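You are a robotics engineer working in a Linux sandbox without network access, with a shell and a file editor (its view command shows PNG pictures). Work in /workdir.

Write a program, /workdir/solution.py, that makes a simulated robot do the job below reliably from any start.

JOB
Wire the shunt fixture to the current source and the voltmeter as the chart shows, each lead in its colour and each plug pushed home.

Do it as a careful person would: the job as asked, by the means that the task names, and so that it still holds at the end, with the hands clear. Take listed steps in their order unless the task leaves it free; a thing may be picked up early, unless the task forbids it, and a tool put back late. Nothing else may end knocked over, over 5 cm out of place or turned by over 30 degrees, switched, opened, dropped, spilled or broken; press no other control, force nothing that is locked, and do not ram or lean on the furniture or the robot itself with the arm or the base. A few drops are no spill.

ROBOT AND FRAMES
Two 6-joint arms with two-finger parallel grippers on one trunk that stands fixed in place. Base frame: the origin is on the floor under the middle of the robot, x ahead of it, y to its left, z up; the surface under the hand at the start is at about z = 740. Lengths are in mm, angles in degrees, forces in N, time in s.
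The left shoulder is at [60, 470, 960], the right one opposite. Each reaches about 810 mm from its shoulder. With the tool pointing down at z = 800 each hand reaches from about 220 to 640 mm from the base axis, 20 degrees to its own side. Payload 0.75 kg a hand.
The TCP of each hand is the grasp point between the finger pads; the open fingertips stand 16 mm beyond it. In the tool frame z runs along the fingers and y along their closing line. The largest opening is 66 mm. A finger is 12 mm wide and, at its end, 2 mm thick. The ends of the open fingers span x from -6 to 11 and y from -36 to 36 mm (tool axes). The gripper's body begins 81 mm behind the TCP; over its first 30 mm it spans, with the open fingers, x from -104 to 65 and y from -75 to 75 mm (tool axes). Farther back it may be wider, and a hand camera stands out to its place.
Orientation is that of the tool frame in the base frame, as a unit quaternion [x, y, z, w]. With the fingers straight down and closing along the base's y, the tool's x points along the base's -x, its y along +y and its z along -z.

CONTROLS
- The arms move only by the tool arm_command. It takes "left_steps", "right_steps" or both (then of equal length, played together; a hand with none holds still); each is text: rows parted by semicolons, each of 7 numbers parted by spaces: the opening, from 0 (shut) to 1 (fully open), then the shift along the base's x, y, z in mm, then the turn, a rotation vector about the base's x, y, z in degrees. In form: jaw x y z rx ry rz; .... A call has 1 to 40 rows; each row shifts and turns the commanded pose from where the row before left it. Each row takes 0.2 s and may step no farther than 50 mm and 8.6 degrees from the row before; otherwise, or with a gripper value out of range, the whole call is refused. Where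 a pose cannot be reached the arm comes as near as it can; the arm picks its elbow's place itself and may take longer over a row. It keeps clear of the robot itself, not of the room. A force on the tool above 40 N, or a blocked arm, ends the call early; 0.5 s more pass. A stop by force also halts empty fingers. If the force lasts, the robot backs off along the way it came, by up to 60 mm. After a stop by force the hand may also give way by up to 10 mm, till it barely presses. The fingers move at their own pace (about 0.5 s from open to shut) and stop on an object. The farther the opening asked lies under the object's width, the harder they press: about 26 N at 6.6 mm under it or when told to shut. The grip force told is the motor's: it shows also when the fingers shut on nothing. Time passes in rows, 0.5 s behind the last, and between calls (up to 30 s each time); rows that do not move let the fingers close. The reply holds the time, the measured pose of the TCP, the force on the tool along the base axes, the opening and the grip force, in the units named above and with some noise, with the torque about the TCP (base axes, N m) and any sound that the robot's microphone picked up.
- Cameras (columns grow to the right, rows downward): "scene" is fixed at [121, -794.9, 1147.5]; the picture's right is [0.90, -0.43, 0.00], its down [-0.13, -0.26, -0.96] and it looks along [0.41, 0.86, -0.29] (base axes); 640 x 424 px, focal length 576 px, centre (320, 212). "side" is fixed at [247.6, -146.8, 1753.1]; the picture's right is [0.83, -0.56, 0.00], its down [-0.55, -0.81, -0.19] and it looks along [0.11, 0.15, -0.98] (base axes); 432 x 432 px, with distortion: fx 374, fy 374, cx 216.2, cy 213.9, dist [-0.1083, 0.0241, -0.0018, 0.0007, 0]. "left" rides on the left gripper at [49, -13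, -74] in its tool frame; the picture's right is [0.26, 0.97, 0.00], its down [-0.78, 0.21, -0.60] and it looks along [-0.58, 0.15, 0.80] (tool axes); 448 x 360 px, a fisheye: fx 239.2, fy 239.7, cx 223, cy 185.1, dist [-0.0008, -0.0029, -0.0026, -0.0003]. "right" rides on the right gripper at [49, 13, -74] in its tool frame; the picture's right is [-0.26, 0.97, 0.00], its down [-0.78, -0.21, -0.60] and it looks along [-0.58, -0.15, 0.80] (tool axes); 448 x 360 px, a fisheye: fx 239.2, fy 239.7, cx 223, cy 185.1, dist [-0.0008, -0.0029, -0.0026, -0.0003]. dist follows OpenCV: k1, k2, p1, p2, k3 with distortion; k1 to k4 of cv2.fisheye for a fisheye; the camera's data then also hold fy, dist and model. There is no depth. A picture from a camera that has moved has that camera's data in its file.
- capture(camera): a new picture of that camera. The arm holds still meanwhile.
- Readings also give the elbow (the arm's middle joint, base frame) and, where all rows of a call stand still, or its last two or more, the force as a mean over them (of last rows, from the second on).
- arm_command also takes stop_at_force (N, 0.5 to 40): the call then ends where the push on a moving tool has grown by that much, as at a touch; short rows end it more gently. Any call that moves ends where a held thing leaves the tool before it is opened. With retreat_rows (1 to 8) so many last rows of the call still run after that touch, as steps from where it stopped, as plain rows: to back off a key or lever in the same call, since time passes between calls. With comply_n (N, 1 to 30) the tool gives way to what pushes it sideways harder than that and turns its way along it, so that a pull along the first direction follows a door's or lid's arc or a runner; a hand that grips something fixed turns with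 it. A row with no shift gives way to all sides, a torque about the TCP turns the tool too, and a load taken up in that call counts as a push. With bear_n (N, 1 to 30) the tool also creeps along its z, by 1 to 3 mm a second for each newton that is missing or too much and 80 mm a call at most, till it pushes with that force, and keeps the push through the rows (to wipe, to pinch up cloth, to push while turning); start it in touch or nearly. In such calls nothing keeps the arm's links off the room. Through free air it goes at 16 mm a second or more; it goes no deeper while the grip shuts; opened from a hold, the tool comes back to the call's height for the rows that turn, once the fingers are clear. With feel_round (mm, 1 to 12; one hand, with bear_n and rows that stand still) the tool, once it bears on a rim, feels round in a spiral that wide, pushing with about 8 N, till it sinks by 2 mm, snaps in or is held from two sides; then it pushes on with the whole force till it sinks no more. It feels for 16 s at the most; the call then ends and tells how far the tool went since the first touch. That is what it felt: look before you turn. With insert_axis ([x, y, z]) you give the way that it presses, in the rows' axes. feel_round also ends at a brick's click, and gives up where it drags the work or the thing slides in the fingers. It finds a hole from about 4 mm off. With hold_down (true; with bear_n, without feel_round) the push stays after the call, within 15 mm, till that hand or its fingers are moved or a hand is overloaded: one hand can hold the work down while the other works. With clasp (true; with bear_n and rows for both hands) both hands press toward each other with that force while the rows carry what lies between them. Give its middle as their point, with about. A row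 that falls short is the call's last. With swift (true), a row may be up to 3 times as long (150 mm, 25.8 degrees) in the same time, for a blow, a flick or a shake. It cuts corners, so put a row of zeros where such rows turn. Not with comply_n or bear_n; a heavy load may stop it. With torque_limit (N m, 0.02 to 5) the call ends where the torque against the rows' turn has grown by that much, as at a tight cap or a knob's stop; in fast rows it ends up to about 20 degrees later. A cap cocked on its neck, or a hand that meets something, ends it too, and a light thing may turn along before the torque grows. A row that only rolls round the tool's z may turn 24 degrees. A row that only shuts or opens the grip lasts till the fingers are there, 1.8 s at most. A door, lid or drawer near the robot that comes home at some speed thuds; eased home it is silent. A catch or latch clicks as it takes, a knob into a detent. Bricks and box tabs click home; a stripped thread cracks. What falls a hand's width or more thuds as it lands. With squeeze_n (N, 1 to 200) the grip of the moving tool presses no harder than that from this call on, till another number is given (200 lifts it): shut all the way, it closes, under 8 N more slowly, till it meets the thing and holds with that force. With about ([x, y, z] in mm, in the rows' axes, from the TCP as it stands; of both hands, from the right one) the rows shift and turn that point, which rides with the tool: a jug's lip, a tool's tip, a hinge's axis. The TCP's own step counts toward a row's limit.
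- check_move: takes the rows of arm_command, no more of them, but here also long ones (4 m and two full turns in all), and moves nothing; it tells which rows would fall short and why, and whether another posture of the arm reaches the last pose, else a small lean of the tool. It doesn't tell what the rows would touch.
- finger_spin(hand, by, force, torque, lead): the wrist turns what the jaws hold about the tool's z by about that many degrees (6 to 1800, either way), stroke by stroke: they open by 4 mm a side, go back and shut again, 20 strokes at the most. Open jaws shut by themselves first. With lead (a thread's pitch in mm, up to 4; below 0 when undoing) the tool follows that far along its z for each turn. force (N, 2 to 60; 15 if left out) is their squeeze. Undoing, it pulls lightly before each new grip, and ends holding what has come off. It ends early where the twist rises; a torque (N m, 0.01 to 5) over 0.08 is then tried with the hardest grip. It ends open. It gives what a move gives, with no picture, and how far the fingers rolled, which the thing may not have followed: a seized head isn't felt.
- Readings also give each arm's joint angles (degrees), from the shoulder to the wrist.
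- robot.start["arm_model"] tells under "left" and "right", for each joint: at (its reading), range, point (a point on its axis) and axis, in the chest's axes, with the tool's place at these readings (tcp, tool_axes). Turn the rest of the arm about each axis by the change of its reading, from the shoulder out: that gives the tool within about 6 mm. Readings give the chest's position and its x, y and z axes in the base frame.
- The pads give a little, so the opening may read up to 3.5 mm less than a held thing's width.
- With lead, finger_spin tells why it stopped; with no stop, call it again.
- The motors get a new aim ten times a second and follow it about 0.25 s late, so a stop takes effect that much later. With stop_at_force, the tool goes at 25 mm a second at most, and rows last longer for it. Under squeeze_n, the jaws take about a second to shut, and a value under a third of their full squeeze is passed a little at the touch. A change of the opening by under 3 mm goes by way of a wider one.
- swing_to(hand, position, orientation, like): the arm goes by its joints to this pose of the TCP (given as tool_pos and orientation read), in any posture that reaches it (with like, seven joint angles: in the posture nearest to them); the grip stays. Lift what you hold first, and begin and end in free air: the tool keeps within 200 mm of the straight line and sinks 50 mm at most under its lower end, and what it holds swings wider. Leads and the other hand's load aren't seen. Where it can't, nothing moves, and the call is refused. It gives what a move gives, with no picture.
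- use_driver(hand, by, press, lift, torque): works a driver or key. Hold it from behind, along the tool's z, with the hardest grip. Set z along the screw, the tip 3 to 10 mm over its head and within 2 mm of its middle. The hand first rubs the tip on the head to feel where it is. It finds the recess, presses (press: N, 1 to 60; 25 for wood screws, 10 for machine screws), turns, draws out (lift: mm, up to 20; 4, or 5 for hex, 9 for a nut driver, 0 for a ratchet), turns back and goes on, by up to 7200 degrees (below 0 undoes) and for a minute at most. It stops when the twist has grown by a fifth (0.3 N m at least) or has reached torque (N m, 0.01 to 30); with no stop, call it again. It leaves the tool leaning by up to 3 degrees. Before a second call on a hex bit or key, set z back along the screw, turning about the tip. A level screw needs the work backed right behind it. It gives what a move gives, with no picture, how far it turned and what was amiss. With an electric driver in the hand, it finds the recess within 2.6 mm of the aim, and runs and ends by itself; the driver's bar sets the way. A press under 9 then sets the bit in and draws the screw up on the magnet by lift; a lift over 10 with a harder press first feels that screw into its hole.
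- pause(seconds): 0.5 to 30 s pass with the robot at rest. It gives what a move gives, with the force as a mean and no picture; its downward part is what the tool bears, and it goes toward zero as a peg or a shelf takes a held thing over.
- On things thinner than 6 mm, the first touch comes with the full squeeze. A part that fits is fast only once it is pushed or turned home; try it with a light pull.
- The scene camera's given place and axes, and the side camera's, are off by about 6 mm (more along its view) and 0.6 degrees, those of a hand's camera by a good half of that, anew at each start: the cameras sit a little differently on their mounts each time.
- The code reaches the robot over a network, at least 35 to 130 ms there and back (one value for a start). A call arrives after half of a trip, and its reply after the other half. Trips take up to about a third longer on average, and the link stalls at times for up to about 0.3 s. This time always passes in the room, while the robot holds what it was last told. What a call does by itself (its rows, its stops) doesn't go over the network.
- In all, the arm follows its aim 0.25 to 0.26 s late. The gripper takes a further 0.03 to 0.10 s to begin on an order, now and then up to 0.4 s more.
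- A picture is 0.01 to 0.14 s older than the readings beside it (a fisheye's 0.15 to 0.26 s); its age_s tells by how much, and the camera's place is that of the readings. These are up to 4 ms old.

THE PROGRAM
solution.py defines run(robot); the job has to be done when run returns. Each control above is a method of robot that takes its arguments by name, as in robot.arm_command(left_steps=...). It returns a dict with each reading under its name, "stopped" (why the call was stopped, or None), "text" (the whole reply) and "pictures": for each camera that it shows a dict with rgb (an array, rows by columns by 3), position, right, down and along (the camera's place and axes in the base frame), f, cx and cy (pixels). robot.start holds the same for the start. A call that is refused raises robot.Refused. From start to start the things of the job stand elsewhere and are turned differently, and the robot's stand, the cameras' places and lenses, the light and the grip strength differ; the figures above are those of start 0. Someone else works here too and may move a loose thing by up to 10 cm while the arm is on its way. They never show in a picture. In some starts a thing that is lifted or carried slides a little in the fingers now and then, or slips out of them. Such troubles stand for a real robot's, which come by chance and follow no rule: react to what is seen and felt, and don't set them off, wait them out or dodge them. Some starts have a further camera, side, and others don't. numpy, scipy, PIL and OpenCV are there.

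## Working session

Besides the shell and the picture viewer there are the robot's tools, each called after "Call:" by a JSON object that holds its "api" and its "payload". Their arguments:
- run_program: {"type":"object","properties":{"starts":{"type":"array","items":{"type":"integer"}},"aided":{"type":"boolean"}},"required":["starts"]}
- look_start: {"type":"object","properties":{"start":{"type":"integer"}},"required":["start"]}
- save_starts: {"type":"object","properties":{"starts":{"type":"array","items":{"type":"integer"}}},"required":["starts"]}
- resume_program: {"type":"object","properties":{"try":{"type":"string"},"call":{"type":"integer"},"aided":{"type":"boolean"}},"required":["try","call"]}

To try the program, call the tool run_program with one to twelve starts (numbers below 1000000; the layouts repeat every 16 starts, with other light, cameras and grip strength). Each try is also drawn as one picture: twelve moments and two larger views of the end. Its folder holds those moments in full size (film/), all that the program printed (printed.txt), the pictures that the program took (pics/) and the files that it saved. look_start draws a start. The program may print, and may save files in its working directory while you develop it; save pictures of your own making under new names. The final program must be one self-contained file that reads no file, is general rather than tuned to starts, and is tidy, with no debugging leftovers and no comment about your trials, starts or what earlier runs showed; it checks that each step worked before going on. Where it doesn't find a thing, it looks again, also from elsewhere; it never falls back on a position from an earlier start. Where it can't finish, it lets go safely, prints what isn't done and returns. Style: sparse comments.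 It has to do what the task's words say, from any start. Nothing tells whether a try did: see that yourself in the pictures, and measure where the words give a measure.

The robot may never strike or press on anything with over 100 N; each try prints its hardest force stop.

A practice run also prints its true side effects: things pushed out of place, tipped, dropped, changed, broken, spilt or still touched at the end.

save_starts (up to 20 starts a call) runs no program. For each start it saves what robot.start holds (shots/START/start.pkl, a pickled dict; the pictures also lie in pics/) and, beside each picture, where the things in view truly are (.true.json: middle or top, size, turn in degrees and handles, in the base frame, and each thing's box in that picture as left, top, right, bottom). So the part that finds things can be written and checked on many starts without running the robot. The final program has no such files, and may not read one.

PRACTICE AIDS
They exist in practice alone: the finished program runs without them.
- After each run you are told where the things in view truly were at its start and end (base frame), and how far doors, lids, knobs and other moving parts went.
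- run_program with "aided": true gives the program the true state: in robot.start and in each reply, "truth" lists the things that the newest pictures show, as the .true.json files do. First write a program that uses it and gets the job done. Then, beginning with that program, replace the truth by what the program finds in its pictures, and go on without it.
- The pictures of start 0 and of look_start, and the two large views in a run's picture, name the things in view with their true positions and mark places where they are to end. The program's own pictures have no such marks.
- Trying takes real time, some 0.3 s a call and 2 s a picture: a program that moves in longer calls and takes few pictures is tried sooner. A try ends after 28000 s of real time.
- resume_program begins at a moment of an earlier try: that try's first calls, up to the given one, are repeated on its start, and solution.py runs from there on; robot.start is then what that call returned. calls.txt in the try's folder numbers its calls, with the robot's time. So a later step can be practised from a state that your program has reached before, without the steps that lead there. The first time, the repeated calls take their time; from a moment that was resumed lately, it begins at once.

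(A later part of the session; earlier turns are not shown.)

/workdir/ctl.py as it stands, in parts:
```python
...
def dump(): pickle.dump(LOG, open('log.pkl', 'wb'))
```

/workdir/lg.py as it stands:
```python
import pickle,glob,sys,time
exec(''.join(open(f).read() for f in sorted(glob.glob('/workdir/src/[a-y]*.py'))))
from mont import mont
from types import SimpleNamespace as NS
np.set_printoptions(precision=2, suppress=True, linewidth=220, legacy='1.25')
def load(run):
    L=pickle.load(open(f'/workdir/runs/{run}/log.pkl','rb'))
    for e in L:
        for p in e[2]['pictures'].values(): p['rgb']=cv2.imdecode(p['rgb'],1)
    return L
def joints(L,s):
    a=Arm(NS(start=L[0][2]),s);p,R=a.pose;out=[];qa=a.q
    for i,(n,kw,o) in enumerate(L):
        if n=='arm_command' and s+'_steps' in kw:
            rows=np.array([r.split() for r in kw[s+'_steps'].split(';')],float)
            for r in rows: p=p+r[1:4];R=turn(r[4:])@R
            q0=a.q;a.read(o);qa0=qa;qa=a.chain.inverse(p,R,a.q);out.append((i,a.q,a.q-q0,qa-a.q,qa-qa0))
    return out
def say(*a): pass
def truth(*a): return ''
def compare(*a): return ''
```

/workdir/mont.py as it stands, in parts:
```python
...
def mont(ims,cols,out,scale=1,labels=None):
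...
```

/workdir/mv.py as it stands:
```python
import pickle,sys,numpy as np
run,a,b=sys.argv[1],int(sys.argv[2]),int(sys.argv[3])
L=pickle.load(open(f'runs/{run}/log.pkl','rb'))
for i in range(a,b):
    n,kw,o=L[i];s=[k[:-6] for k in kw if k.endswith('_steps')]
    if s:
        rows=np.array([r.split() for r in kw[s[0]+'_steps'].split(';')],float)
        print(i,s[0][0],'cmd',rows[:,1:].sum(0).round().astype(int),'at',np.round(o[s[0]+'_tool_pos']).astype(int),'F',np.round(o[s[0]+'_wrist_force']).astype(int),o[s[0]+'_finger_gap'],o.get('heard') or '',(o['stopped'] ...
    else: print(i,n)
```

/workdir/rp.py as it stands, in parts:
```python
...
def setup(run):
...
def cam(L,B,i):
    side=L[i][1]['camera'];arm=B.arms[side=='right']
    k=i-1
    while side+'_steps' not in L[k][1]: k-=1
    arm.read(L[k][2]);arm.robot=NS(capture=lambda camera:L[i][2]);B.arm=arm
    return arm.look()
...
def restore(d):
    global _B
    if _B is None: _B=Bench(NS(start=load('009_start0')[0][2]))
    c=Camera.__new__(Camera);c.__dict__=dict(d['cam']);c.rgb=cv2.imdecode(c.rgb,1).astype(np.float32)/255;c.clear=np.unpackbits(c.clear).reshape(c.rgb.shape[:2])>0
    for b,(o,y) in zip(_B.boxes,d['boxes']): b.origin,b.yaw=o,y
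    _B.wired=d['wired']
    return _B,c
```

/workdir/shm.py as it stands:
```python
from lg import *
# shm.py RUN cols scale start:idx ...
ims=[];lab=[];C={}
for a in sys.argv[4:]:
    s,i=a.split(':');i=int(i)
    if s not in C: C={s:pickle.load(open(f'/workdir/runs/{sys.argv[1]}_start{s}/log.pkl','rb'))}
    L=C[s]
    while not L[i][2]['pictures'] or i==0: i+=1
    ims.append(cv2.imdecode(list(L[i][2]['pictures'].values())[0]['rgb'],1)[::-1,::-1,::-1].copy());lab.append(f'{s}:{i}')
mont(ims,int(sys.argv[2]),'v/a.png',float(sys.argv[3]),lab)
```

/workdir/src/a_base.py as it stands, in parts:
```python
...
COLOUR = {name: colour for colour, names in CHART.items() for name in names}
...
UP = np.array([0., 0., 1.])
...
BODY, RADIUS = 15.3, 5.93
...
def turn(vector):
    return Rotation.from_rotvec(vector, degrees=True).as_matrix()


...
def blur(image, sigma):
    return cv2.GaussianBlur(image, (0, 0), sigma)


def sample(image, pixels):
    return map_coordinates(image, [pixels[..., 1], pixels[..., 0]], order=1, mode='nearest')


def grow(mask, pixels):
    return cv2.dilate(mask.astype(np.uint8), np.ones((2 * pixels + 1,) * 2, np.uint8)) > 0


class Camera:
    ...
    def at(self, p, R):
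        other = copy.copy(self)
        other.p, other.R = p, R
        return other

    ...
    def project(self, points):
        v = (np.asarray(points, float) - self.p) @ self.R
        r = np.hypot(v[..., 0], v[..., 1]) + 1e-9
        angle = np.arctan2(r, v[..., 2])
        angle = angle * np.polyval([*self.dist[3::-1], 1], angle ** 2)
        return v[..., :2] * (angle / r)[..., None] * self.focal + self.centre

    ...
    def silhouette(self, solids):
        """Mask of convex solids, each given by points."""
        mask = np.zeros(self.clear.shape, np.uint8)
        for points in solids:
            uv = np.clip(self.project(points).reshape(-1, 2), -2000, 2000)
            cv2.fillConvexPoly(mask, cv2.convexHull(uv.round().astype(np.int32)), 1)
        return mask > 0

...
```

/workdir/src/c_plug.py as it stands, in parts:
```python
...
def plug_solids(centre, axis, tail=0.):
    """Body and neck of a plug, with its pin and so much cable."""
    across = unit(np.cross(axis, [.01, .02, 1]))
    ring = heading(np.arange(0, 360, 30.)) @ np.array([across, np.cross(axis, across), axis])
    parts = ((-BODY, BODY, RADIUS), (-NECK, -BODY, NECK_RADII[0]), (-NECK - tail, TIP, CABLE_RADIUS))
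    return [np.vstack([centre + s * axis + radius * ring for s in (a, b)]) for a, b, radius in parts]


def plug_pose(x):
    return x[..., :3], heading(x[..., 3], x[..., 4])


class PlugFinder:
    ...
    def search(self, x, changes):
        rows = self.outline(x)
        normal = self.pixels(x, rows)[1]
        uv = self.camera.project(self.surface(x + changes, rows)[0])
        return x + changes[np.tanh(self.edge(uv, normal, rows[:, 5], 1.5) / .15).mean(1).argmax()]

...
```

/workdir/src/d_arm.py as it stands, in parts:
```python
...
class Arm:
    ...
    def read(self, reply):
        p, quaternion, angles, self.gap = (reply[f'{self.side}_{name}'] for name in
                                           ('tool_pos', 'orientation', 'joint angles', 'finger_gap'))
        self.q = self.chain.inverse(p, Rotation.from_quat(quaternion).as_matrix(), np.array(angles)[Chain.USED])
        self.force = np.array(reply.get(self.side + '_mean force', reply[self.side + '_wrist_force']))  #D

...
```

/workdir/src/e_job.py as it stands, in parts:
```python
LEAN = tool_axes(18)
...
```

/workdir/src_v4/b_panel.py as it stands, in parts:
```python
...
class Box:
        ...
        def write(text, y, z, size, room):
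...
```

View /workdir/v/a.png

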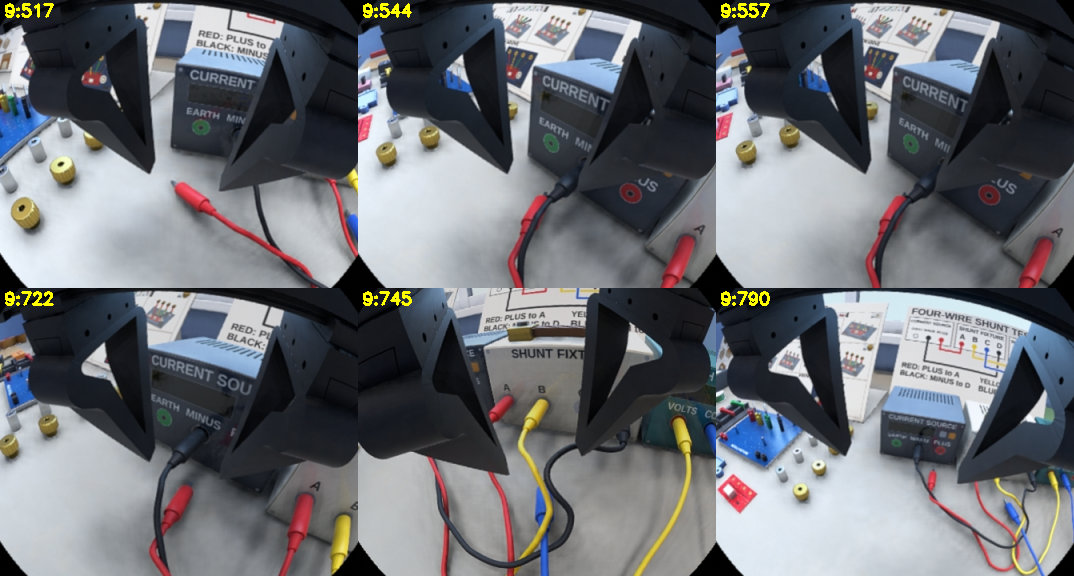

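```bash
cd /workdir && python3 - <<'E'
import json,cv2,numpy as np
im=cv2.imread('start0/pics/000_side.png');j=json.load(open('start0/pics/000_side.json'))
R=np.array([j['right'],j['down'],j['along']]);p=np.array(j['position'])
xs=np.arange(620,-60,-1.);ys=np.arange(450,-450,-1.)
P=np.stack(np.broadcast_arrays(xs[:,None],ys[None],740.),-1).reshape(-1,3)
uv=cv2.projectPoints((P-p)@R.T,np.zeros(3),np.zeros(3),np.array([[j['f'],0,j['cx']],[0,j['fy'],j['cy']],[0,0,1]]),np.array(j['dist']))[0].reshape(len(xs),len(ys),2).astype(np.float32)
o=cv2.remap(im,uv,None,cv2.INTER_CUBIC)
for x in range(0,600,100): cv2.putText(o,f'-{x}',(0,620-x+4),0,.5,(0,255,255),1)
for y in range(-400,401,100): cv2.putText(o,f'|{y}',(450-y,675),0,.5,(0,255,255),1)
cv2.imwrite('v/a.png',o)
E
```

```text
(no output)
```

View /workdir/v/a.png

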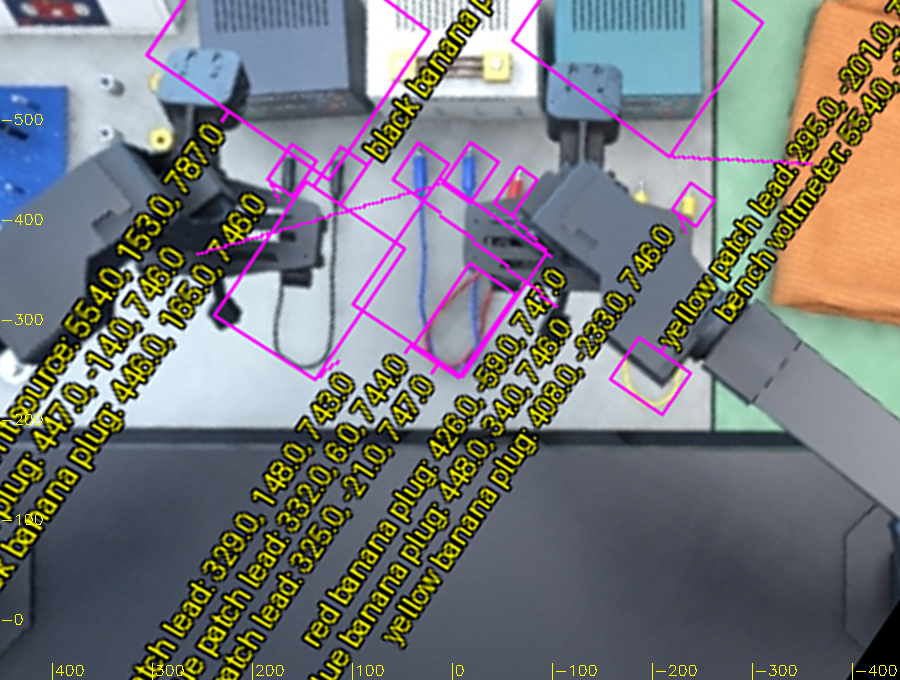

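```bash
cd /workdir && cat > t46.py <<'E'
import re,glob,sys,numpy as np
np.set_printoptions(precision=1,suppress=True,linewidth=200)
S=[]
for f in sum((sorted(glob.glob(f'runs/{r}_*/out.txt')) for r in sys.argv[1:]),[]):
    cur=None
    for l in open(f):
        m=re.match(r'(\d+) push (\d+) (\S+) \[(.*?)\] (?:T \[(.*?)\])?(.*)',l)
        if m:
            if m[2]=='4': cur=dict(f=f[5:-8],i=int(m[1]),P=[],T=[],snap=False);S.append(cur)
            if cur is not None and int(m[1])==cur['i']+len(cur['P']):
                cur['P'].append(np.array(m[4].split(),float));cur['T'].append(np.array((m[5] or '0 0 0').split(),float));cur['snap']='snap' in m[6]
print(len(S),sum(s['snap'] for s in S))
G=[s for s in S if s['snap']]
for k in range(5):
    P=np.array([s['P'][k] for s in G if len(s['P'])>k]);print(k,len(P),np.percentile(P[:,0],[0,1,5,50,95,100]),np.percentile(np.hypot(P[:,1],P[:,2]),[50,95,99,100]))
print('last',np.percentile([s['P'][-1][0] for s in G],[0,1,5,50,95,100]))
for s in S:
    if not s['snap']: print(s['f'],s['i'],np.array(s['P'])[:,0],'lat',np.hypot(*s['P'][-1][1:]).round(1),'T',s['T'][-1])
E
python3 t46.py 010 011 012 013; awk '$1>=85 && $1<=116' runs/013_start21/out.txt | grep -E 'approach|fresh|REDO|SETB' | cut -c1-170
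```

```text
248 231
0 231 [2.  2.2 2.7 3.6 4.7 5.1] [0.4 1.  1.3 1.6]
1 231 [ 6.4  6.6  7.2  8.4  9.4 10.3] [0.4 1.2 1.5 1.6]
2 231 [ 8.6  8.7  9.7 10.7 12.3 14.2] [0.7 1.5 1.7 2. ]
3 226 [ 9.4 10.4 11.5 14.3 15.5 16.3] [0.8 1.6 1.8 2.1]
4 48 [10.1 11.1 12.5 14.7 16.  17. ] [0.9 1.7 1.8 1.8]
last [12.5 12.8 13.3 14.6 15.7 17. ]
010_start1 407 [ 3.7  8.4 10.6 11.3 12.4 13.4 13.9 16. ] lat 2.8 T [-16.7  -0.5  -1.1]
010_start2 366 [ 3.1  7.4 10.9 13.6 14.3 16.6 16.9 17.7] lat 3.0 T [-18.   -1.5   0.9]
010_start3 243 [ 3.   7.5  8.2  9.2  9.5  9.6 10.2 11.2] lat 2.3 T [-18.3   0.3  -3.1]
010_start5 404 [0.9 1.6] lat 2.5 T [-27.5  -3.1  -1.1]
010_start6 115 [ 1.4  7.5  9.8 10.3 11.7 11.9 13.5 14.9] lat 2.6 T [-18.3   0.3  -3.1]
011_start6 69 [ 4.5  8.1  9.1 10.5 12.6 12.8] lat 2.0 T [-18.    0.   -2.1]
011_start7 198 [ 4.2  9.2 10.8 11.7 12.  13.6] lat 0.9 T [-16.    0.    0.9]
011_start7 446 [ 3.2  7.8 11.  14.3 14.7 16.9] lat 2.4 T [-17.   -1.2  -0.1]
012_start12 191 [ 3.8  8.6  9.6 10.2 10.9 12.6] lat 2.0 T [-15.    0.2  -2.1]
012_start14 269 [ 2.8  8.1  9.6 10.3 10.6 12. ] lat 3.1 T [-18.   -1.   -2.1]
012_start24 146 [ 3.1  7.7 10.9 13.7 15.1 16. ] lat 3.3 T [-18.   -2.    1.9]
013_start19 191 [ 3.1  6.7 10.5 12.3 12.5 14.8] lat 1.3 T [-16.    0.    0.9]
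013_start19 386 [ 3.8  8.7  8.9 10.1 10.3 10.7] lat 1.9 T [-18.   -1.   -2.1]
013_start22 119 [ 2.4  7.1  8.4  8.7 10.6 10.7] lat 1.4 T [-18.4  -0.7  -2.1]
013_start22 540 [ 2.4  2.7  9.4 10.1 10.8 11. ] lat 4.2 T [-18.6   0.8  -2.1]
013_start24 421 [ 4.1  7.1 11.2 12.6 13.2 17. ] lat 1.5 T [-16.    1.2   0.9]
013_start9 261 [ 2.8  3.   4.4  7.9  9.9 10.4] lat 8.1 T [-26.9  -0.4   2.9]
93 held fresh [  5.91  -0.87 -11.52   0.43  -2.22] 0.46
93 approach 85 roll 0.0 match 0.88 miss [-86.4   -1.51  29.73] mouth [ 3.36  0.82 -0.13] T [-115.     0.    26.9] yaw 0 tilt 89 box [553.0, -10.0]
95 approach 28 roll 0.0 match 0.91 miss [-25.64   2.99  -3.01] mouth [-0.41 -0.91 -0.52] T [-58.    3.   -1.1] yaw 0 tilt 83 box [553.0, -10.0]
97 approach 12 roll 0.0 match 0.93 miss [-13.02   0.44  -1.64] mouth [ 0.31 -1.55 -0.8 ] T [-44.    2.    1.9] yaw 0 tilt 86 box [553.0, -10.0]
99 approach 4 roll 0.0 match 0.92 miss [-6.54 -2.39 -3.97] mouth [ 0.37 -1.65 -0.64] T [-37.   -1.   -2.1] yaw 0 tilt 89 box [553.0, -10.0]
99 REDO
104 held fresh [  5.29  -1.03 -10.7   -0.07  -1.36] 0.63
104 approach 85 roll 0.0 match 0.78 miss [-87.16  -0.03  22.4 ] mouth [ 0.97  0.8  -0.05] T [-117.     1.    17.9] yaw 0 tilt 90 box [553.0, -10.0]
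106 approach 28 roll 0.0 match 0.92 miss [-27.2    1.08  -2.34] mouth [-0.36 -1.27 -1.03] T [-58.    2.   -2.1] yaw 0 tilt 83 box [553.0, -10.0]
108 approach 12 roll 0.0 match 0.93 miss [-11.14   1.87  -1.75] mouth [ 0.06 -1.56 -0.62] T [-42.    2.   -1.1] yaw 0 tilt 83 box [553.0, -10.0]
110 approach 4 roll 0.0 match 0.93 miss [-4.12  2.43 -1.38] mouth [ 0.58 -1.75 -0.99] T [-35.    3.   -0.1] yaw -1 tilt 84 box [553.0, -10.0]
110 REDO
115 held fresh [ 4.4  -0.81 -8.65  0.84  4.61] 0.38
115 SETBACK socket D is not where it was
```

```bash
cd /workdir && python3 mv.py 013_start23 515 543 | cut -c1-90 | awk 'NR<=7 || NR>=20'; python3 shm.py 013 4 .72 21:79 21:93 21:99 21:115 9:237 23:541 9:344 39:438
```

```text
515 r cmd [0 0 0 0 0 0] at [330 -59 774] F [-3 -6  2] 14.8  
516 r cmd [  7   4 -18   0   0   0] at [335 -56 757] F [ -7 -10   8] 14.8  
517 r cmd [-2 -2  4  0  0  0] at [335 -56 757] F [-1 -3  2] 14.9  
518 r cmd [0 0 0 0 0 0] at [336 -57 757] F [-2 -3  2] 2.8  
519 r cmd [-51 -29  10   1  -1   0] at [311 -88 772] F [17 12 -2] 2.8  
520 r cmd [ 8 14 59  2 -2  1] at [311 -80 820] F [ 9  4 -7] 2.8  
521 r cmd [ -6 -18 -26  -3   2  -1] at [306 -89 809] F [9 2 0] 2.8  
534 r cmd [ 2  5 32  1 -1  0] at [ 282 -138  782] F [ 3  4 -6] 18.6  
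535 r cmd [ 0 -1 33  0  0  0] at [ 281 -141  813] F [ 0 -1 -7] 18.6  
536 r cmd [0 0 0 0 0 0] at [ 281 -140  814] F [ 0  0 -6] 18.6  
537 r cmd [ 0  0 20  0  0  0] at [ 282 -140  834] F [ 0  1 -6] 18.6  
538 r cmd [0 0 6 0 0 0] at [ 282 -140  841] F [ 0  2 -6] 18.6  
539 r cmd [ 40 -35  87   0  -2  -2] at [ 322 -172  925] F [ 1  1 -5] 66.1  
540 capture
541 r cmd [ -4 161 -13  -2   0   0] at [318 -11 920] F [-4 -9 -2] 66.1  
542 capture
```

View /workdir/v/a.png

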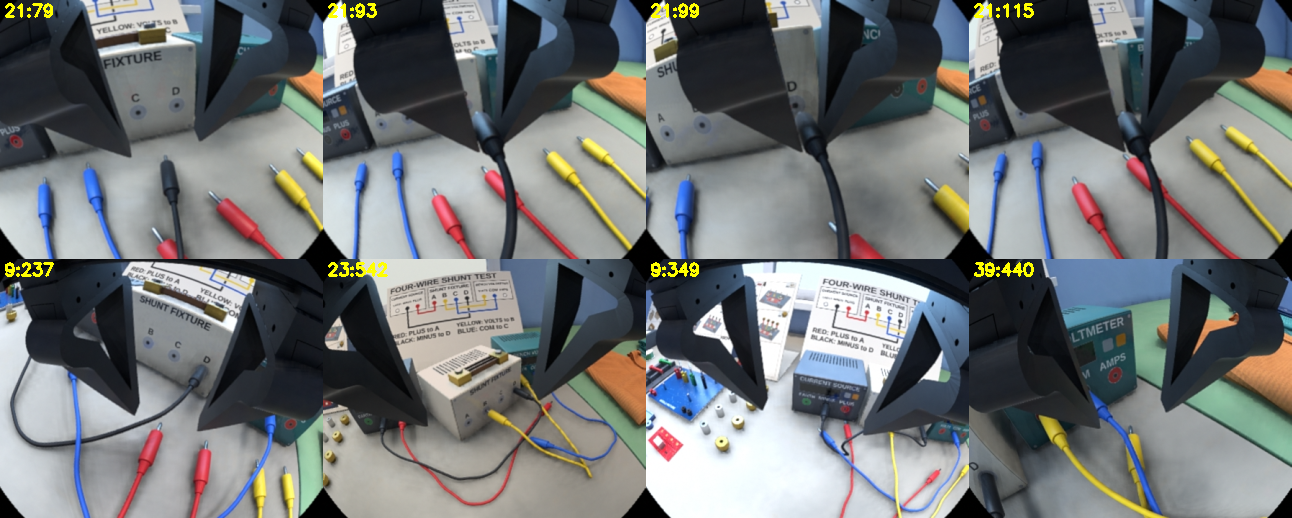

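```bash
cd /workdir && cat > mk_ih.py <<'E'
from rp import *
DS=[]
for run in sys.argv[2:]:
    try: L,B,out=setup(run)
    except Exception as e: print(run,e);continue
    col=None;prior={}
    for l in out.splitlines():
        w=l.split()
        if len(w)<3 or not w[0].isdigit(): continue
        i=int(w[0])
        if w[1]=='=====': col=COLOUR[w[2]];name=w[2]
        if w[1]=='held' and w[-1]=='0.0': prior[i]=np.array(re.search(r'\[(.*?)\]',l)[1].split(),float)
        if w[1:3]==['held','fresh'] and i in prior:
            c=cam(L,B,i);a=B.arm
            c=c.at(LEAN@a.mount.p,LEAN@a.mount.R);c.rgb=cv2.imencode('.png',(c.rgb*255).round().astype(np.uint8))[1];c.clear=np.packbits(c.clear)
            DS.append(dict(run=run,i=i,col=col,name=name,cam=c.__dict__,prior=prior[i],fit=np.array(re.search(r'\[(.*?)\]',l)[1].split(),float),q=float(w[-1]),gap=a.gap,side=a.side,boxes=[],wired=set()))
pickle.dump(DS,open(sys.argv[1],'wb'));print(len(DS))
for lo,hi in((.65,2),(.5,.65),(0,.5)):
    D=np.array([d['fit']-d['prior'] for d in DS if lo<=d['q']<hi]);print(lo,len(D),'mean',D.mean(0),'sd',D.std(0),'z',np.percentile(D[:,2],[0,2,10,90,98,100]))
E
python3 mk_ih.py ih.pkl $(cd runs; ls -d 010_* 011_* 012_* 013_*)
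```

```text
136
0.65 126 mean [ 0.64 -0.02 -0.28 -0.12  0.13] sd [1.6  0.17 0.82 0.57 2.77] z [-2.47 -1.98 -1.27  0.71  1.47  2.23]
0.5 6 mean [ 0.44 -0.31  0.08 -0.29  0.79] sd [1.56 0.37 1.34 0.43 3.17] z [-1.61 -1.58 -1.44  1.71  1.85  1.89]
0 4 mean [ 0.95 -0.35 -0.08  0.1   4.04] sd [1.34 0.55 1.81 0.57 3.95] z [-2.5  -2.37 -1.85  1.79  2.44  2.6 ]
```

```bash
cd /workdir && grep -m3 -B2 'approach 85' runs/011_start0/out.txt | cut -c1-110 | head -4; python3 - <<'E'
s=open('/workdir/mk_ih.py').read()
s=s.replace("        if w[1:3]==['held','fresh'] and i in prior:","        if w[1]=='held': last=l\n        if w[1:3]==['approach','85']:\n            l=last;w=l.split();prior.setdefault(i,np.array([4,0,-11.8,0,0.]))")
s=s.replace("for lo,hi in","for lo,hi in [] and ")
open('/workdir/mk_ih.py','w').write(s)
E
python3 mk_ih.py ih.pkl $(cd runs; ls -d 009_* 010_* 011_* 012_* 013_*)
cat > t47.py <<'E'
from rp import *
D=pickle.load(open('ih.pkl','rb'))
def crop(d):
    c=restore(d)[1];u,v=c.project(d['fit'][:3]).astype(int)
    return (c.rgb[v-50:v+45,u-40:u+40][::-1,::-1]*255).astype(np.uint8)
def hue(c):
    r,g,b=blur(c.rgb,.8).transpose(2,0,1);top=np.maximum(np.maximum(r,g),b)+.04
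    return {'red':(r-np.maximum(g,b))/top>.3,'blue':np.minimum(b-r,1.5*(b-g))/top>.36,'yellow':np.minimum(g-b,1.5*(g-.62*r))/top>.22,'black':(np.ptp([r,g,b],axis=0)/top<.3)&(top<.34)}
R=[]
for d in D:
    c=restore(d)[1];H=hue(c);centre,axis=plug_pose(d['fit'])
    body=~grow(~c.silhouette(plug_solids(centre,axis)[:1]),2)&~grow(~c.clear,2)
    R.append((max((H[k]&body).sum() for k in H if k!=d['col']),(H[d['col']]&body).sum()/body.sum(),body.sum(),d))
R.sort(key=lambda r:-r[0]);print([r[0] for r in R[:40]],np.percentile([r[2] for r in R],[0,50,100]),np.percentile([r[1] for r in R],[0,2,10,50]))
mont([crop(r[3]) for r in R[:24]],8,'v/a.png',1.9,['%s:%d %d'%(r[3]['run'].replace('_start','/')[1:],r[3]['i'],r[0]) for r in R[:24]])
E
python3 t47.py
```

```text
61 MOVE miss [-0.62  0.94  9.69]
63 held fresh [  4.41   0.03 -11.97  -0.39   0.52] 0.78
63 approach 85 roll 0.0 match 0.94 miss [-85.45  -0.27  21.48] mouth [ 1.1  -0.16  0.46] T [-114.    -0.1   20
--
274
[539, 473, 464, 300, 227, 188, 182, 182, 96, 54, 51, 38, 38, 33, 31, 25, 22, 20, 19, 18, 17, 13, 13, 12, 9, 9, 9, 8, 8, 7, 6, 5, 5, 4, 3, 2, 1, 1, 0, 0] [ 778.  1085.5 1864. ] [0.07 0.11 0.24 0.69]
```

View /workdir/v/a.png

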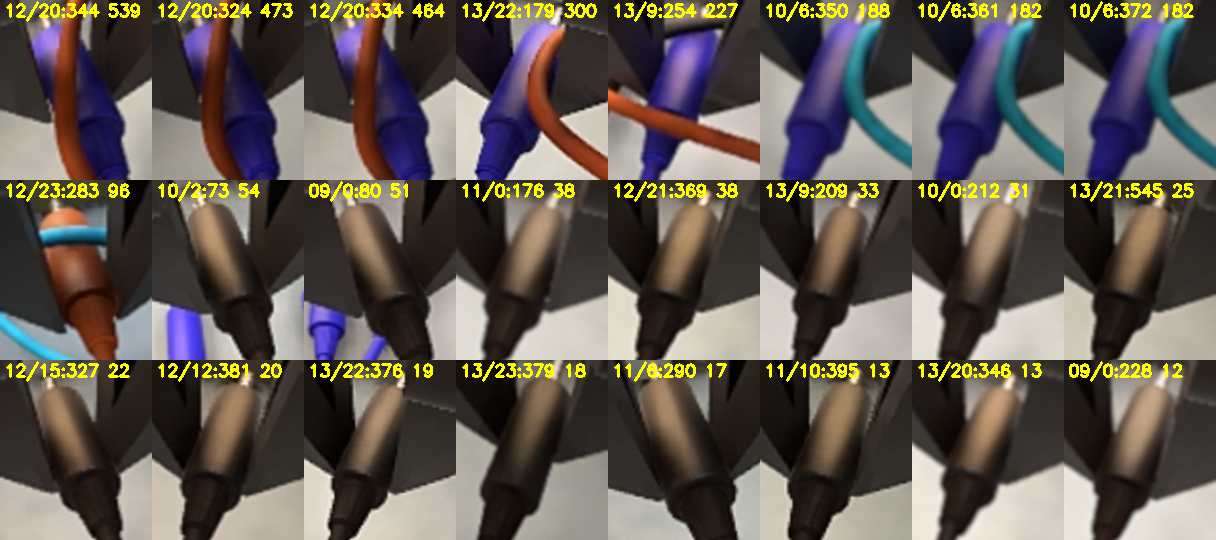

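```bash
cd /workdir && cat >> src/c_plug.py <<'E'


def overlaid(camera, colour, x, radius):
    """Along how many millimetres a cable of another colour lies on top of a held plug or cable."""
    axes = turn(UP * x[3]) @ turn([0, -x[4], 0])
    along, angle = np.meshgrid(np.arange(-15, 15.), np.radians(np.arange(-75, 76, 7.5)), indexing='ij')
    uv = camera.project(x[:3] + np.stack([along, radius * np.sin(angle), radius * np.cos(angle)], -1) @ axes.T)
    red, green, blue = rgb = np.array([sample(plane, uv) for plane in blur(camera.rgb, .8).transpose(2, 0, 1)])
    top = rgb.max(0) + .04
    shows = {'red': red - np.maximum(green, blue) > .35 * top, 'blue': np.minimum(blue - red, 1.5 * (blue - green)) > .48 * top,
             'yellow': np.minimum(green - blue, 1.5 * (green - .62 * red)) > .25 * top}
    if radius == RADIUS:
        inside = camera.silhouette(plug_solids(*plug_pose(x))[:1]) & camera.clear
        shows['black'] = (np.ptp(rgb, axis=0) < .3 * top) & (top < .3) & (sample(grow(~inside, 2) * 1., uv) == 0)
    return max((cells.sum(1) > 1).sum() for other, cells in shows.items() if other != colour)
E
cat > t47.py <<'E'
from rp import *
D=pickle.load(open('ih.pkl','rb'))
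R=sorted(((overlaid(restore(d)[1],d['col'],d['fit'],RADIUS),d) for d in D),key=lambda r:-r[0])
print(['%s:%d %s %d'%(d['run'].replace('_start','/')[1:],d['i'],d['col'][:3],n) for n,d in R[:24]])
# how own black cables look to the 'black' test
V=[]
for d in D:
    if d['col']=='black':
        c=restore(d)[1];centre,axis=plug_pose(d['fit']);uv=c.project(centre-np.arange(26,34.)[:,None,None]*axis+np.linspace(-1.3,1.3,5)[:,None]*[0,1,0])
        rgb=np.array([sample(p,uv) for p in blur(c.rgb,.8).transpose(2,0,1)]);top=rgb.max(0)+.04;V.append([np.median(top),np.percentile(top,90),np.median(np.ptp(rgb,axis=0)/top)])
print(np.percentile(V,[0,50,90,100],axis=0))
E
python3 t47.py
```

```text
['10/4:115 blu 30', '12/20:324 red 30', '12/20:334 red 30', '12/20:344 red 30', '13/22:179 red 27', '10/6:350 red 22', '10/6:361 red 22', '10/6:372 red 22', '12/23:283 blu 9', '13/9:254 red 3', '09/0:80 bla 0', '09/0:164 red 0', '09/0:228 bla 0', '09/0:260 blu 0', '10/0:75 red 0', '10/0:135 bla 0', '10/0:175 blu 0', '10/0:212 bla 0', '10/0:246 red 0', '10/0:283 yel 0', '10/0:320 yel 0', '10/1:74 red 0', '10/1:129 bla 0', '10/1:164 red 0']
[[0.15 0.2  0.14]
 [0.21 0.26 0.26]
 [0.25 0.32 0.3 ]
 [0.3  0.48 0.33]]
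```

```bash
cd /workdir; ls; wc -l src/*.py; cat src/a_base.py
```

```text
__pycache__
base.py
build.py
bx.py
cal.pkl
ctl.py
ds10.pkl
ds12.pkl
e1.py
e2.py
e3.py
e4.py
e5.py
e6.py
e7.py
ed.py
fing.py
fing2.py
fit1.py
g.pkl
geo.py
hov.pkl
ih.pkl
jan.py
kid.py
kin.py
lg.py
mk_ds.py
mk_ih.py
mont.py
mv.py
ob3.pkl
obs.pkl
obs2.pkl
off.py
out.txt
pics
plot.py
plugfit.py
prof
rp.py
runs
sheet.py
shm.py
shots
shw.py
sil.pkl
sm.sh
solution.py
src
src_v1
src_v2
src_v3
src_v4
st.py
start0
t1.py
t10.py
t11.py
t12.py
t12.txt
t13.py
t14.py
t15.py
t16.py
t17.py
t18.py
t18.txt
t19.py
t2.py
t20.py
t20.txt
t21.py
t22.py
t23.py
t24.py
t25.py
t26.py
t27.py
t28.py
t29.py
t3.py
t30.py
t31.py
t32.py
t33.py
t34.py
t35.py
t36.py
t37.py
t38.py
t39.py
t4.py
t40.py
t41.py
t42.py
t43.py
t44.pkl
t44.py
t44.txt
t45.py
t46.py
t47.py
t5.py
t6.py
t7.py
t8.py
t9.py
tau.pkl
tmpl.py
tr.py
v
vis0.py
vs.pkl
vs2.pkl
vs3.pkl
vs4.pkl
  169 src/a_base.py
  172 src/b_panel.py
  257 src/c_plug.py
  170 src/d_arm.py
  685 src/e_job.py
   78 src/z_dev.py
 1531 total
"""Wire the shunt fixture to the current source and the voltmeter.

Units are mm, degrees and N. All seeing is done with the two hand cameras.
"""
import collections
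import contextlib
import copy
import functools
import itertools
import operator

import cv2
import numpy as np
from scipy.ndimage import map_coordinates
from scipy.optimize import least_squares
from scipy.spatial.transform import Rotation

CHART = {'red': ('PLUS', 'A'), 'blue': ('C', 'COM'), 'yellow': ('B', 'VOLTS'), 'black': ('MINUS', 'D')}
COLOUR = {name: colour for colour, names in CHART.items() for name in names}
MATE = {name: other for names in CHART.values() for name, other in (names, names[::-1])}
TABLE, OPEN = 740., 66.
UP = np.array([0., 0., 1.])
first, second = operator.itemgetter(0), operator.itemgetter(1)

# A plug along its axis, from the middle of its body: half length, radius, neck, pin and cable.
BODY, RADIUS = 15.3, 5.93
NECK, NECK_RADII = 25.5, (4.35, 2.85)
TIP, PIN_RADIUS, CABLE_RADIUS = 30.2, 1.9, 1.9
SEATED, CABLE_LENGTH = 16.3, 355.


def unit(v):
    return v / np.linalg.norm(v, axis=-1, keepdims=True)


def turn(vector):
    return Rotation.from_rotvec(vector, degrees=True).as_matrix()


def turn_of(matrix):
    return Rotation.from_matrix(matrix).as_rotvec(degrees=True)


def heading(yaw, pitch=0.):
    y, p = np.radians(yaw), np.radians(pitch)
    return np.stack([np.cos(y) * np.cos(p), np.sin(y) * np.cos(p), np.sin(p) + 0 * y], -1)


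def bearing(v):
    return np.degrees(np.arctan2(v[1], v[0]))


def tool_axes(pitch=0., yaw=0., roll=0.):
    """Fingers down, leaning forward by pitch and to the left by roll."""
    return Rotation.from_euler('ZXY', [yaw, roll, -pitch], degrees=True).as_matrix() @ np.diag([-1., 1., -1.])


def lattice(*axes):
    return np.stack(np.meshgrid(*axes, indexing='ij'), -1).reshape(-1, len(axes))


def blur(image, sigma):
    return cv2.GaussianBlur(image, (0, 0), sigma)


def sample(image, pixels):
    return map_coordinates(image, [pixels[..., 1], pixels[..., 0]], order=1, mode='nearest')


def grow(mask, pixels):
    return cv2.dilate(mask.astype(np.uint8), np.ones((2 * pixels + 1,) * 2, np.uint8)) > 0


class Camera:
    """A fisheye picture and the pose (p, R) it was taken from; clear marks the pixels of use."""

    def __init__(self, picture):
        self.rgb = np.asarray(picture['rgb'], np.float32) / 255
        self.p = np.array(picture['position'], float)
        self.R = Rotation.from_matrix(np.array([picture[k] for k in ('right', 'down', 'along')]).T).as_matrix()
        self.focal = np.array([picture['f'], picture['fy']])
        self.centre = np.array([picture['cx'], picture['cy']])
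        self.dist = picture['dist']
        v, u = np.indices(self.rgb.shape[:2])
        self.clear = np.hypot(u - picture['cx'], v - picture['cy']) < 1.015 * picture['f']

    def at(self, p, R):
        other = copy.copy(self)
        other.p, other.R = p, R
        return other

    def nudged(self, x):
        return self.at(self.p + x[:3], turn(x[3:]) @ self.R)

    def project(self, points):
        v = (np.asarray(points, float) - self.p) @ self.R
        r = np.hypot(v[..., 0], v[..., 1]) + 1e-9
        angle = np.arctan2(r, v[..., 2])
        angle = angle * np.polyval([*self.dist[3::-1], 1], angle ** 2)
        return v[..., :2] * (angle / r)[..., None] * self.focal + self.centre

    def unwarp(self, points):
        """The colours at a grid of points in space, and where they are to be seen."""
        uv = self.project(points).astype(np.float32)
        seen = cv2.remap(self.clear.astype(np.float32), uv, None, cv2.INTER_LINEAR) > .99
        return cv2.remap(self.rgb, uv, None, cv2.INTER_LINEAR), seen

    def silhouette(self, solids):
        """Mask of convex solids, each given by points."""
        mask = np.zeros(self.clear.shape, np.uint8)
        for points in solids:
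            uv = np.clip(self.project(points).reshape(-1, 2), -2000, 2000)
            cv2.fillConvexPoly(mask, cv2.convexHull(uv.round().astype(np.int32)), 1)
        return mask > 0

    def without(self, solids, margin=2):
        other = copy.copy(self)
        other.clear = self.clear & ~grow(self.silhouette(solids), margin)
        return other


# Sections of a finger: distance from its end, front x, back x, and y beyond half the gap
# (inner front, inner back, outer).
FINGER = np.array([[0, -1.2, 8.4, 0, 0, 2.4], [25, -10.3, 13.5, 2.5, 2.5, 12.9], [44, -17, 17.3, 4.4, 5.9, 21],
                   [50.5, -18.7, 16.5, 4.8, 7.3, 30], [58, -21, 24, 5.4, 6.1, 31], [69, -23.7, 26, 6.3, 11, 29],
                   [76, -22.3, 18, 6, 12, 30], [110, -47, 18, -27, 6, 33]])
FINGER_END = 16.


def finger_solids(gap, side):
    corners = np.stack([np.c_[FINGER[:, i], side * (gap / 2 + FINGER[:, j]), FINGER_END - FINGER[:, 0]]
                        for i, j in ((1, 3), (2, 4), (2, 5), (1, 5))], 1)
    rings = np.concatenate([corners, (corners + np.roll(corners, 1, 1)) / 2], 1)
    return [np.vstack(pair) for pair in zip(rings, rings[1:])]


def fit_mount(camera, gap):
    """Correct a camera's pose in the tool frame by the outline of the open fingers; also tell the fit's quality."""
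    points, normals = [], []
    for side in (-1, 1):
        front, back, end = np.linspace(3, 58, 14), np.linspace(3, 46, 14), np.linspace(.3, 6.9, 6)
        for edge, outward in (
                (np.c_[-1.2 - .364 * front, side * (gap / 2 + .1 * front), FINGER_END - front], [-1, 0, 0]),
                (np.c_[8.4 + .203 * back, side * (gap / 2 + 2.4 + .419 * back), FINGER_END - back], [1, side, 0]),
                (np.c_[end, np.full(6, side * (gap / 2 + .1)), np.full(6, FINGER_END)], [0, 0, 1])):
            uv = camera.project(edge)
            normal = unit(np.gradient(uv, axis=0))[:, ::-1] * [1, -1]
            points.append(edge)
            normals.append(normal * np.sign(((camera.project(edge + np.multiply(outward, .3)) - uv) * normal).sum()))
    points, normals = np.vstack(points), np.vstack(normals)
    grey = camera.rgb.mean(2)
    shifts = lattice(*[np.arange(-10, 10.1, .7)] * 2, np.arange(-21, 21.1, 1.5)) @ camera.R.T
    uv, soft = camera.project(points - shifts[:, None]), blur(np.sqrt(grey), 1.5)
    contrast = np.clip(sample(soft, uv + 2 * normals) - sample(soft, uv - 2 * normals), -.1, .2)
    x, grey = np.r_[shifts[contrast.mean(1).argmax()], 0, 0, 0], blur(grey, .8)
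    for reach in (5, 3, 2):
        steps = np.arange(-reach, reach + .01, .1)
        uv = camera.nudged(x).project(points)[:, None] + steps[:, None] * normals[:, None]
        slope = sample(grey, uv + .8 * normals[:, None]) - sample(grey, uv - .8 * normals[:, None])
        found, weight = uv[np.arange(len(uv)), slope.argmax(1)], np.clip(slope.max(1) / .08, 0, 1)

        def misfit(x):
            return ((camera.nudged(x).project(points) - found) * normals).sum(1)

        x = least_squares(lambda x: np.r_[misfit(x) * weight, x * [.1, .1, .1, 1, 1, 1]], x,
                          loss='soft_l1', f_scale=.4).x
    return camera.nudged(x), np.mean(weight * (np.abs(misfit(x)) < .6))
```

```bash
cd /workdir; cat src/d_arm.py
```

```text
class Setback(Exception):
    """A step did not work; the job goes on from a fresh look."""


class Chain:
    """Kinematics of an arm's six moving joints."""
    USED = [0, 1, 3, 4, 5, 6]

    def __init__(self, start, side):
        model = start['arm_model'][side]
        chest, axes = np.array(start['chest position']), np.array(start['chest axes'])
        self.zero, self.range = (np.array(model[k], float)[self.USED] for k in ('at', 'range'))
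        self.points = chest + np.array(model['point'])[self.USED] @ axes
        self.axes = unit(np.array(model['axis'])[self.USED] @ axes)
        self.tcp = chest + np.array(model['tcp']) @ axes
        self.tool = Rotation.from_matrix((np.array(model['tool_axes']) @ axes).T).as_matrix()

    def forward(self, q):
        """Position, axes and Jacobian (per degree) of the tool."""
        R, t, points, axes = np.eye(3), np.zeros(3), [], []
        for point, axis, step in zip(self.points, self.axes, turn(self.axes * (q - self.zero)[:, None])):
            points.append(R @ point + t)
            axes.append(R @ axis)
            R, t = R @ step, t + R @ (point - step @ point)
        p, axes = R @ self.tcp + t, np.array(axes)
        return p, R @ self.tool, np.hstack([np.radians(np.cross(axes, p - points)), axes]).T

    def inverse(self, p, R, q):
        for _ in range(40):
            at, axes, jacobian = self.forward(q)
            step = np.linalg.solve(jacobian, np.r_[p - at, turn_of(R @ axes.T)])
            q = q + step * min(1, 15 / (np.abs(step).max() + 1e-9))
            if np.abs(step).max() < 1e-3:
                break
        return q

    def slack(self, p, R):
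        """How far the arm is from being stretched straight, with the tool there."""
        shoulder, elbow, wrist = self.points[[1, 2, 4]]
        length = np.linalg.norm(elbow - shoulder) + np.linalg.norm(wrist - elbow)
        return length - np.linalg.norm(p + R @ self.tool.T @ (wrist - self.tcp) - shoulder, axis=-1)

    def reaches(self, p, R, slack):
        if self.slack(p, R) < slack:
            return False
        q = self.inverse(p, R, self.zero)
        return np.linalg.norm(self.forward(q)[0] - p) < 1 and np.all(np.abs(q - self.range.mean(1)) < np.ptp(self.range, axis=1) / 2 - 8)


class Arm:
    """An arm whose true joint angles are its readings q plus offset; aim is what it was last told."""
    PLAY = np.array([.16, .94, .45, .12, .18, .1])
    STIFFNESS = np.array([1.25, 5, 3, 1, 2.2, .17])

    def __init__(self, robot, side):
        self.robot, self.side, self.sign = robot, side, 1 if side == 'left' else -1
        self.chain = Chain(robot.start, side)
        self.offset, self.strain, self.opening, self.heard = np.zeros(6), np.zeros(6), OPEN, ''
        self.read(robot.start)
        self.aim = self.q
        camera, (p, R) = Camera(robot.start['pictures'][side]), self.pose
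        self.mount = camera.at(R.T @ (camera.p - p), R.T @ camera.R)

    def read(self, reply):
        p, quaternion, angles, self.gap = (reply[f'{self.side}_{name}'] for name in
                                           ('tool_pos', 'orientation', 'joint angles', 'finger_gap'))
        self.q = self.chain.inverse(p, Rotation.from_quat(quaternion).as_matrix(), np.array(angles)[Chain.USED])
        self.force = np.array(reply.get(self.side + '_mean force', reply[self.side + '_wrist_force']))  #D

    @property
    def pose(self):
        return self.chain.forward(self.q + self.offset)[:2]

    def joints(self, p, R):
        q = self.chain.inverse(p, R, self.q + self.offset)
        if np.linalg.norm(self.chain.forward(q)[0] - p) > 1:
            raise Setback(f'a pose is beyond the reach of the {self.side} arm')
        return q - self.offset

    def command(self, aim, ease=(.25, .12, .05, 0)):
        """Go straight to a new aim, slowing down by the shares in ease."""
        (a, A, _), (b, B, _) = self.chain.forward(self.aim), self.chain.forward(aim)
        shift, twist = b - a, turn_of(B @ A.T)
        count = int(max(np.linalg.norm(shift) / 30, np.linalg.norm(twist) / 8)) + 1
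        shares = np.r_[np.ones(count), ease] / (count + sum(ease))
        text = '; '.join(' '.join(f'{value:.4f}' for value in (self.opening / OPEN, *share * shift, *share * twist))
                         for share in shares)
        try:
            reply = self.robot.arm_command(**{self.side + '_steps': text})
        except self.robot.Refused as refusal:
            raise Setback(f'a move of the {self.side} arm was refused: {refusal}') from None
        self.read(reply)
        self.aim = aim
        self.heard += reply.get('heard') or ''
        if reply.get('heard'):  #D
            say('heard', reply['heard'])  #D
        if reply['stopped']:
            self.aim = self.q
            raise Setback(f"the {self.side} arm was stopped: {reply['stopped']}")

    def press(self, p, R):
        """One straight move, aimed beyond its goal by the joints' play, which is returned."""
        (at, axes), goal = self.pose, self.joints(p, R)
        way = np.linalg.solve(self.chain.forward(goal)[2], np.r_[p - at, turn_of(R @ axes.T)])
        lag, play = self.aim - self.q, np.sign(way) * self.PLAY
        self.command(goal + lag + np.clip(np.abs(way) / .12, 0, 1) * (play - lag))
        return play

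    def ease_off(self):
        self.command(self.q + np.clip(self.aim - self.q, -.6 * self.PLAY, .6 * self.PLAY))

    def step(self, p, R):
        """Like press, in free air: what the arm lags beyond the play is its strain, and stays made up for."""
        before = self.q
        play = self.press(p, R)
        lag = self.aim - self.q
        play = np.where(np.abs(self.q - before) > .2, play, np.clip(lag, -self.PLAY, self.PLAY))
        self.aim, self.strain = self.q + play, self.strain + lag - play
        return np.linalg.norm(self.pose[0] - p)

    @property
    def drag(self):
        """How far the strain holds the tool back, seen from above."""
        return np.linalg.norm(self.chain.forward(self.q)[2][:2] @ self.strain)

    def move(self, p, R):
        start, miss = self.pose, self.step(p, R)
        if miss > 12:  #D
            say('MOVE miss', self.pose[0] - p)  #D
        if miss > 9 and self.step(p, R) > 20:
            self.step(*start)
            raise Setback(f'something holds the {self.side} arm back')

    def grip(self, opening):
        self.opening = opening
        self.command(self.aim, ease=(0, 0))

    def camera_at(self, q):
        p, R, _ = self.chain.forward(q + self.offset)
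        return self.mount.at(p + R @ self.mount.p, R @ self.mount.R)

    def look(self):
        picture = Camera(self.robot.capture(camera=self.side)['pictures'][self.side])
        self.mount.rgb = picture.rgb
        fingers = finger_solids(self.gap, 1) + finger_solids(self.gap, -1)
        camera = self.camera_at(self.q)
        camera.clear = self.mount.without(fingers).clear
        return camera


def calibrate(arms, boxes, sightings):
    """Solve for the joints' offsets and the boxes' places from (arm, q, box, camera in the box's frame)."""
    spread, middle = np.tile([1.2, .5, .9, 2.6, 1.8, 3.6], 2), UP * 50

    def misfit(x):
        for arm, offset in zip(arms, x[:12].reshape(2, 6)):
            arm.offset = offset
        for box, place in zip(boxes, x[12:].reshape(-1, 3)):
            box.origin, box.yaw = np.r_[place[:2], TABLE], place[2]
        rows = [x[:12] / spread / 2]
        for arm, q, box, seen in sightings:
            camera = box.relative(arm.camera_at(q))
            R, noise = camera.R @ seen.R.T, np.linalg.norm(seen.p - middle) / 400
            rows += [(camera.p + R @ (middle - seen.p) - middle) / noise, turn_of(R) / (.7 * noise)]
        return np.concatenate(rows)

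    guess = np.concatenate([arm.offset for arm in arms] + [[*box.origin[:2], box.yaw] for box in boxes])
    return np.abs(misfit(least_squares(misfit, guess, loss='soft_l1').x)[12:]).reshape(-1, 6).max(1)
```

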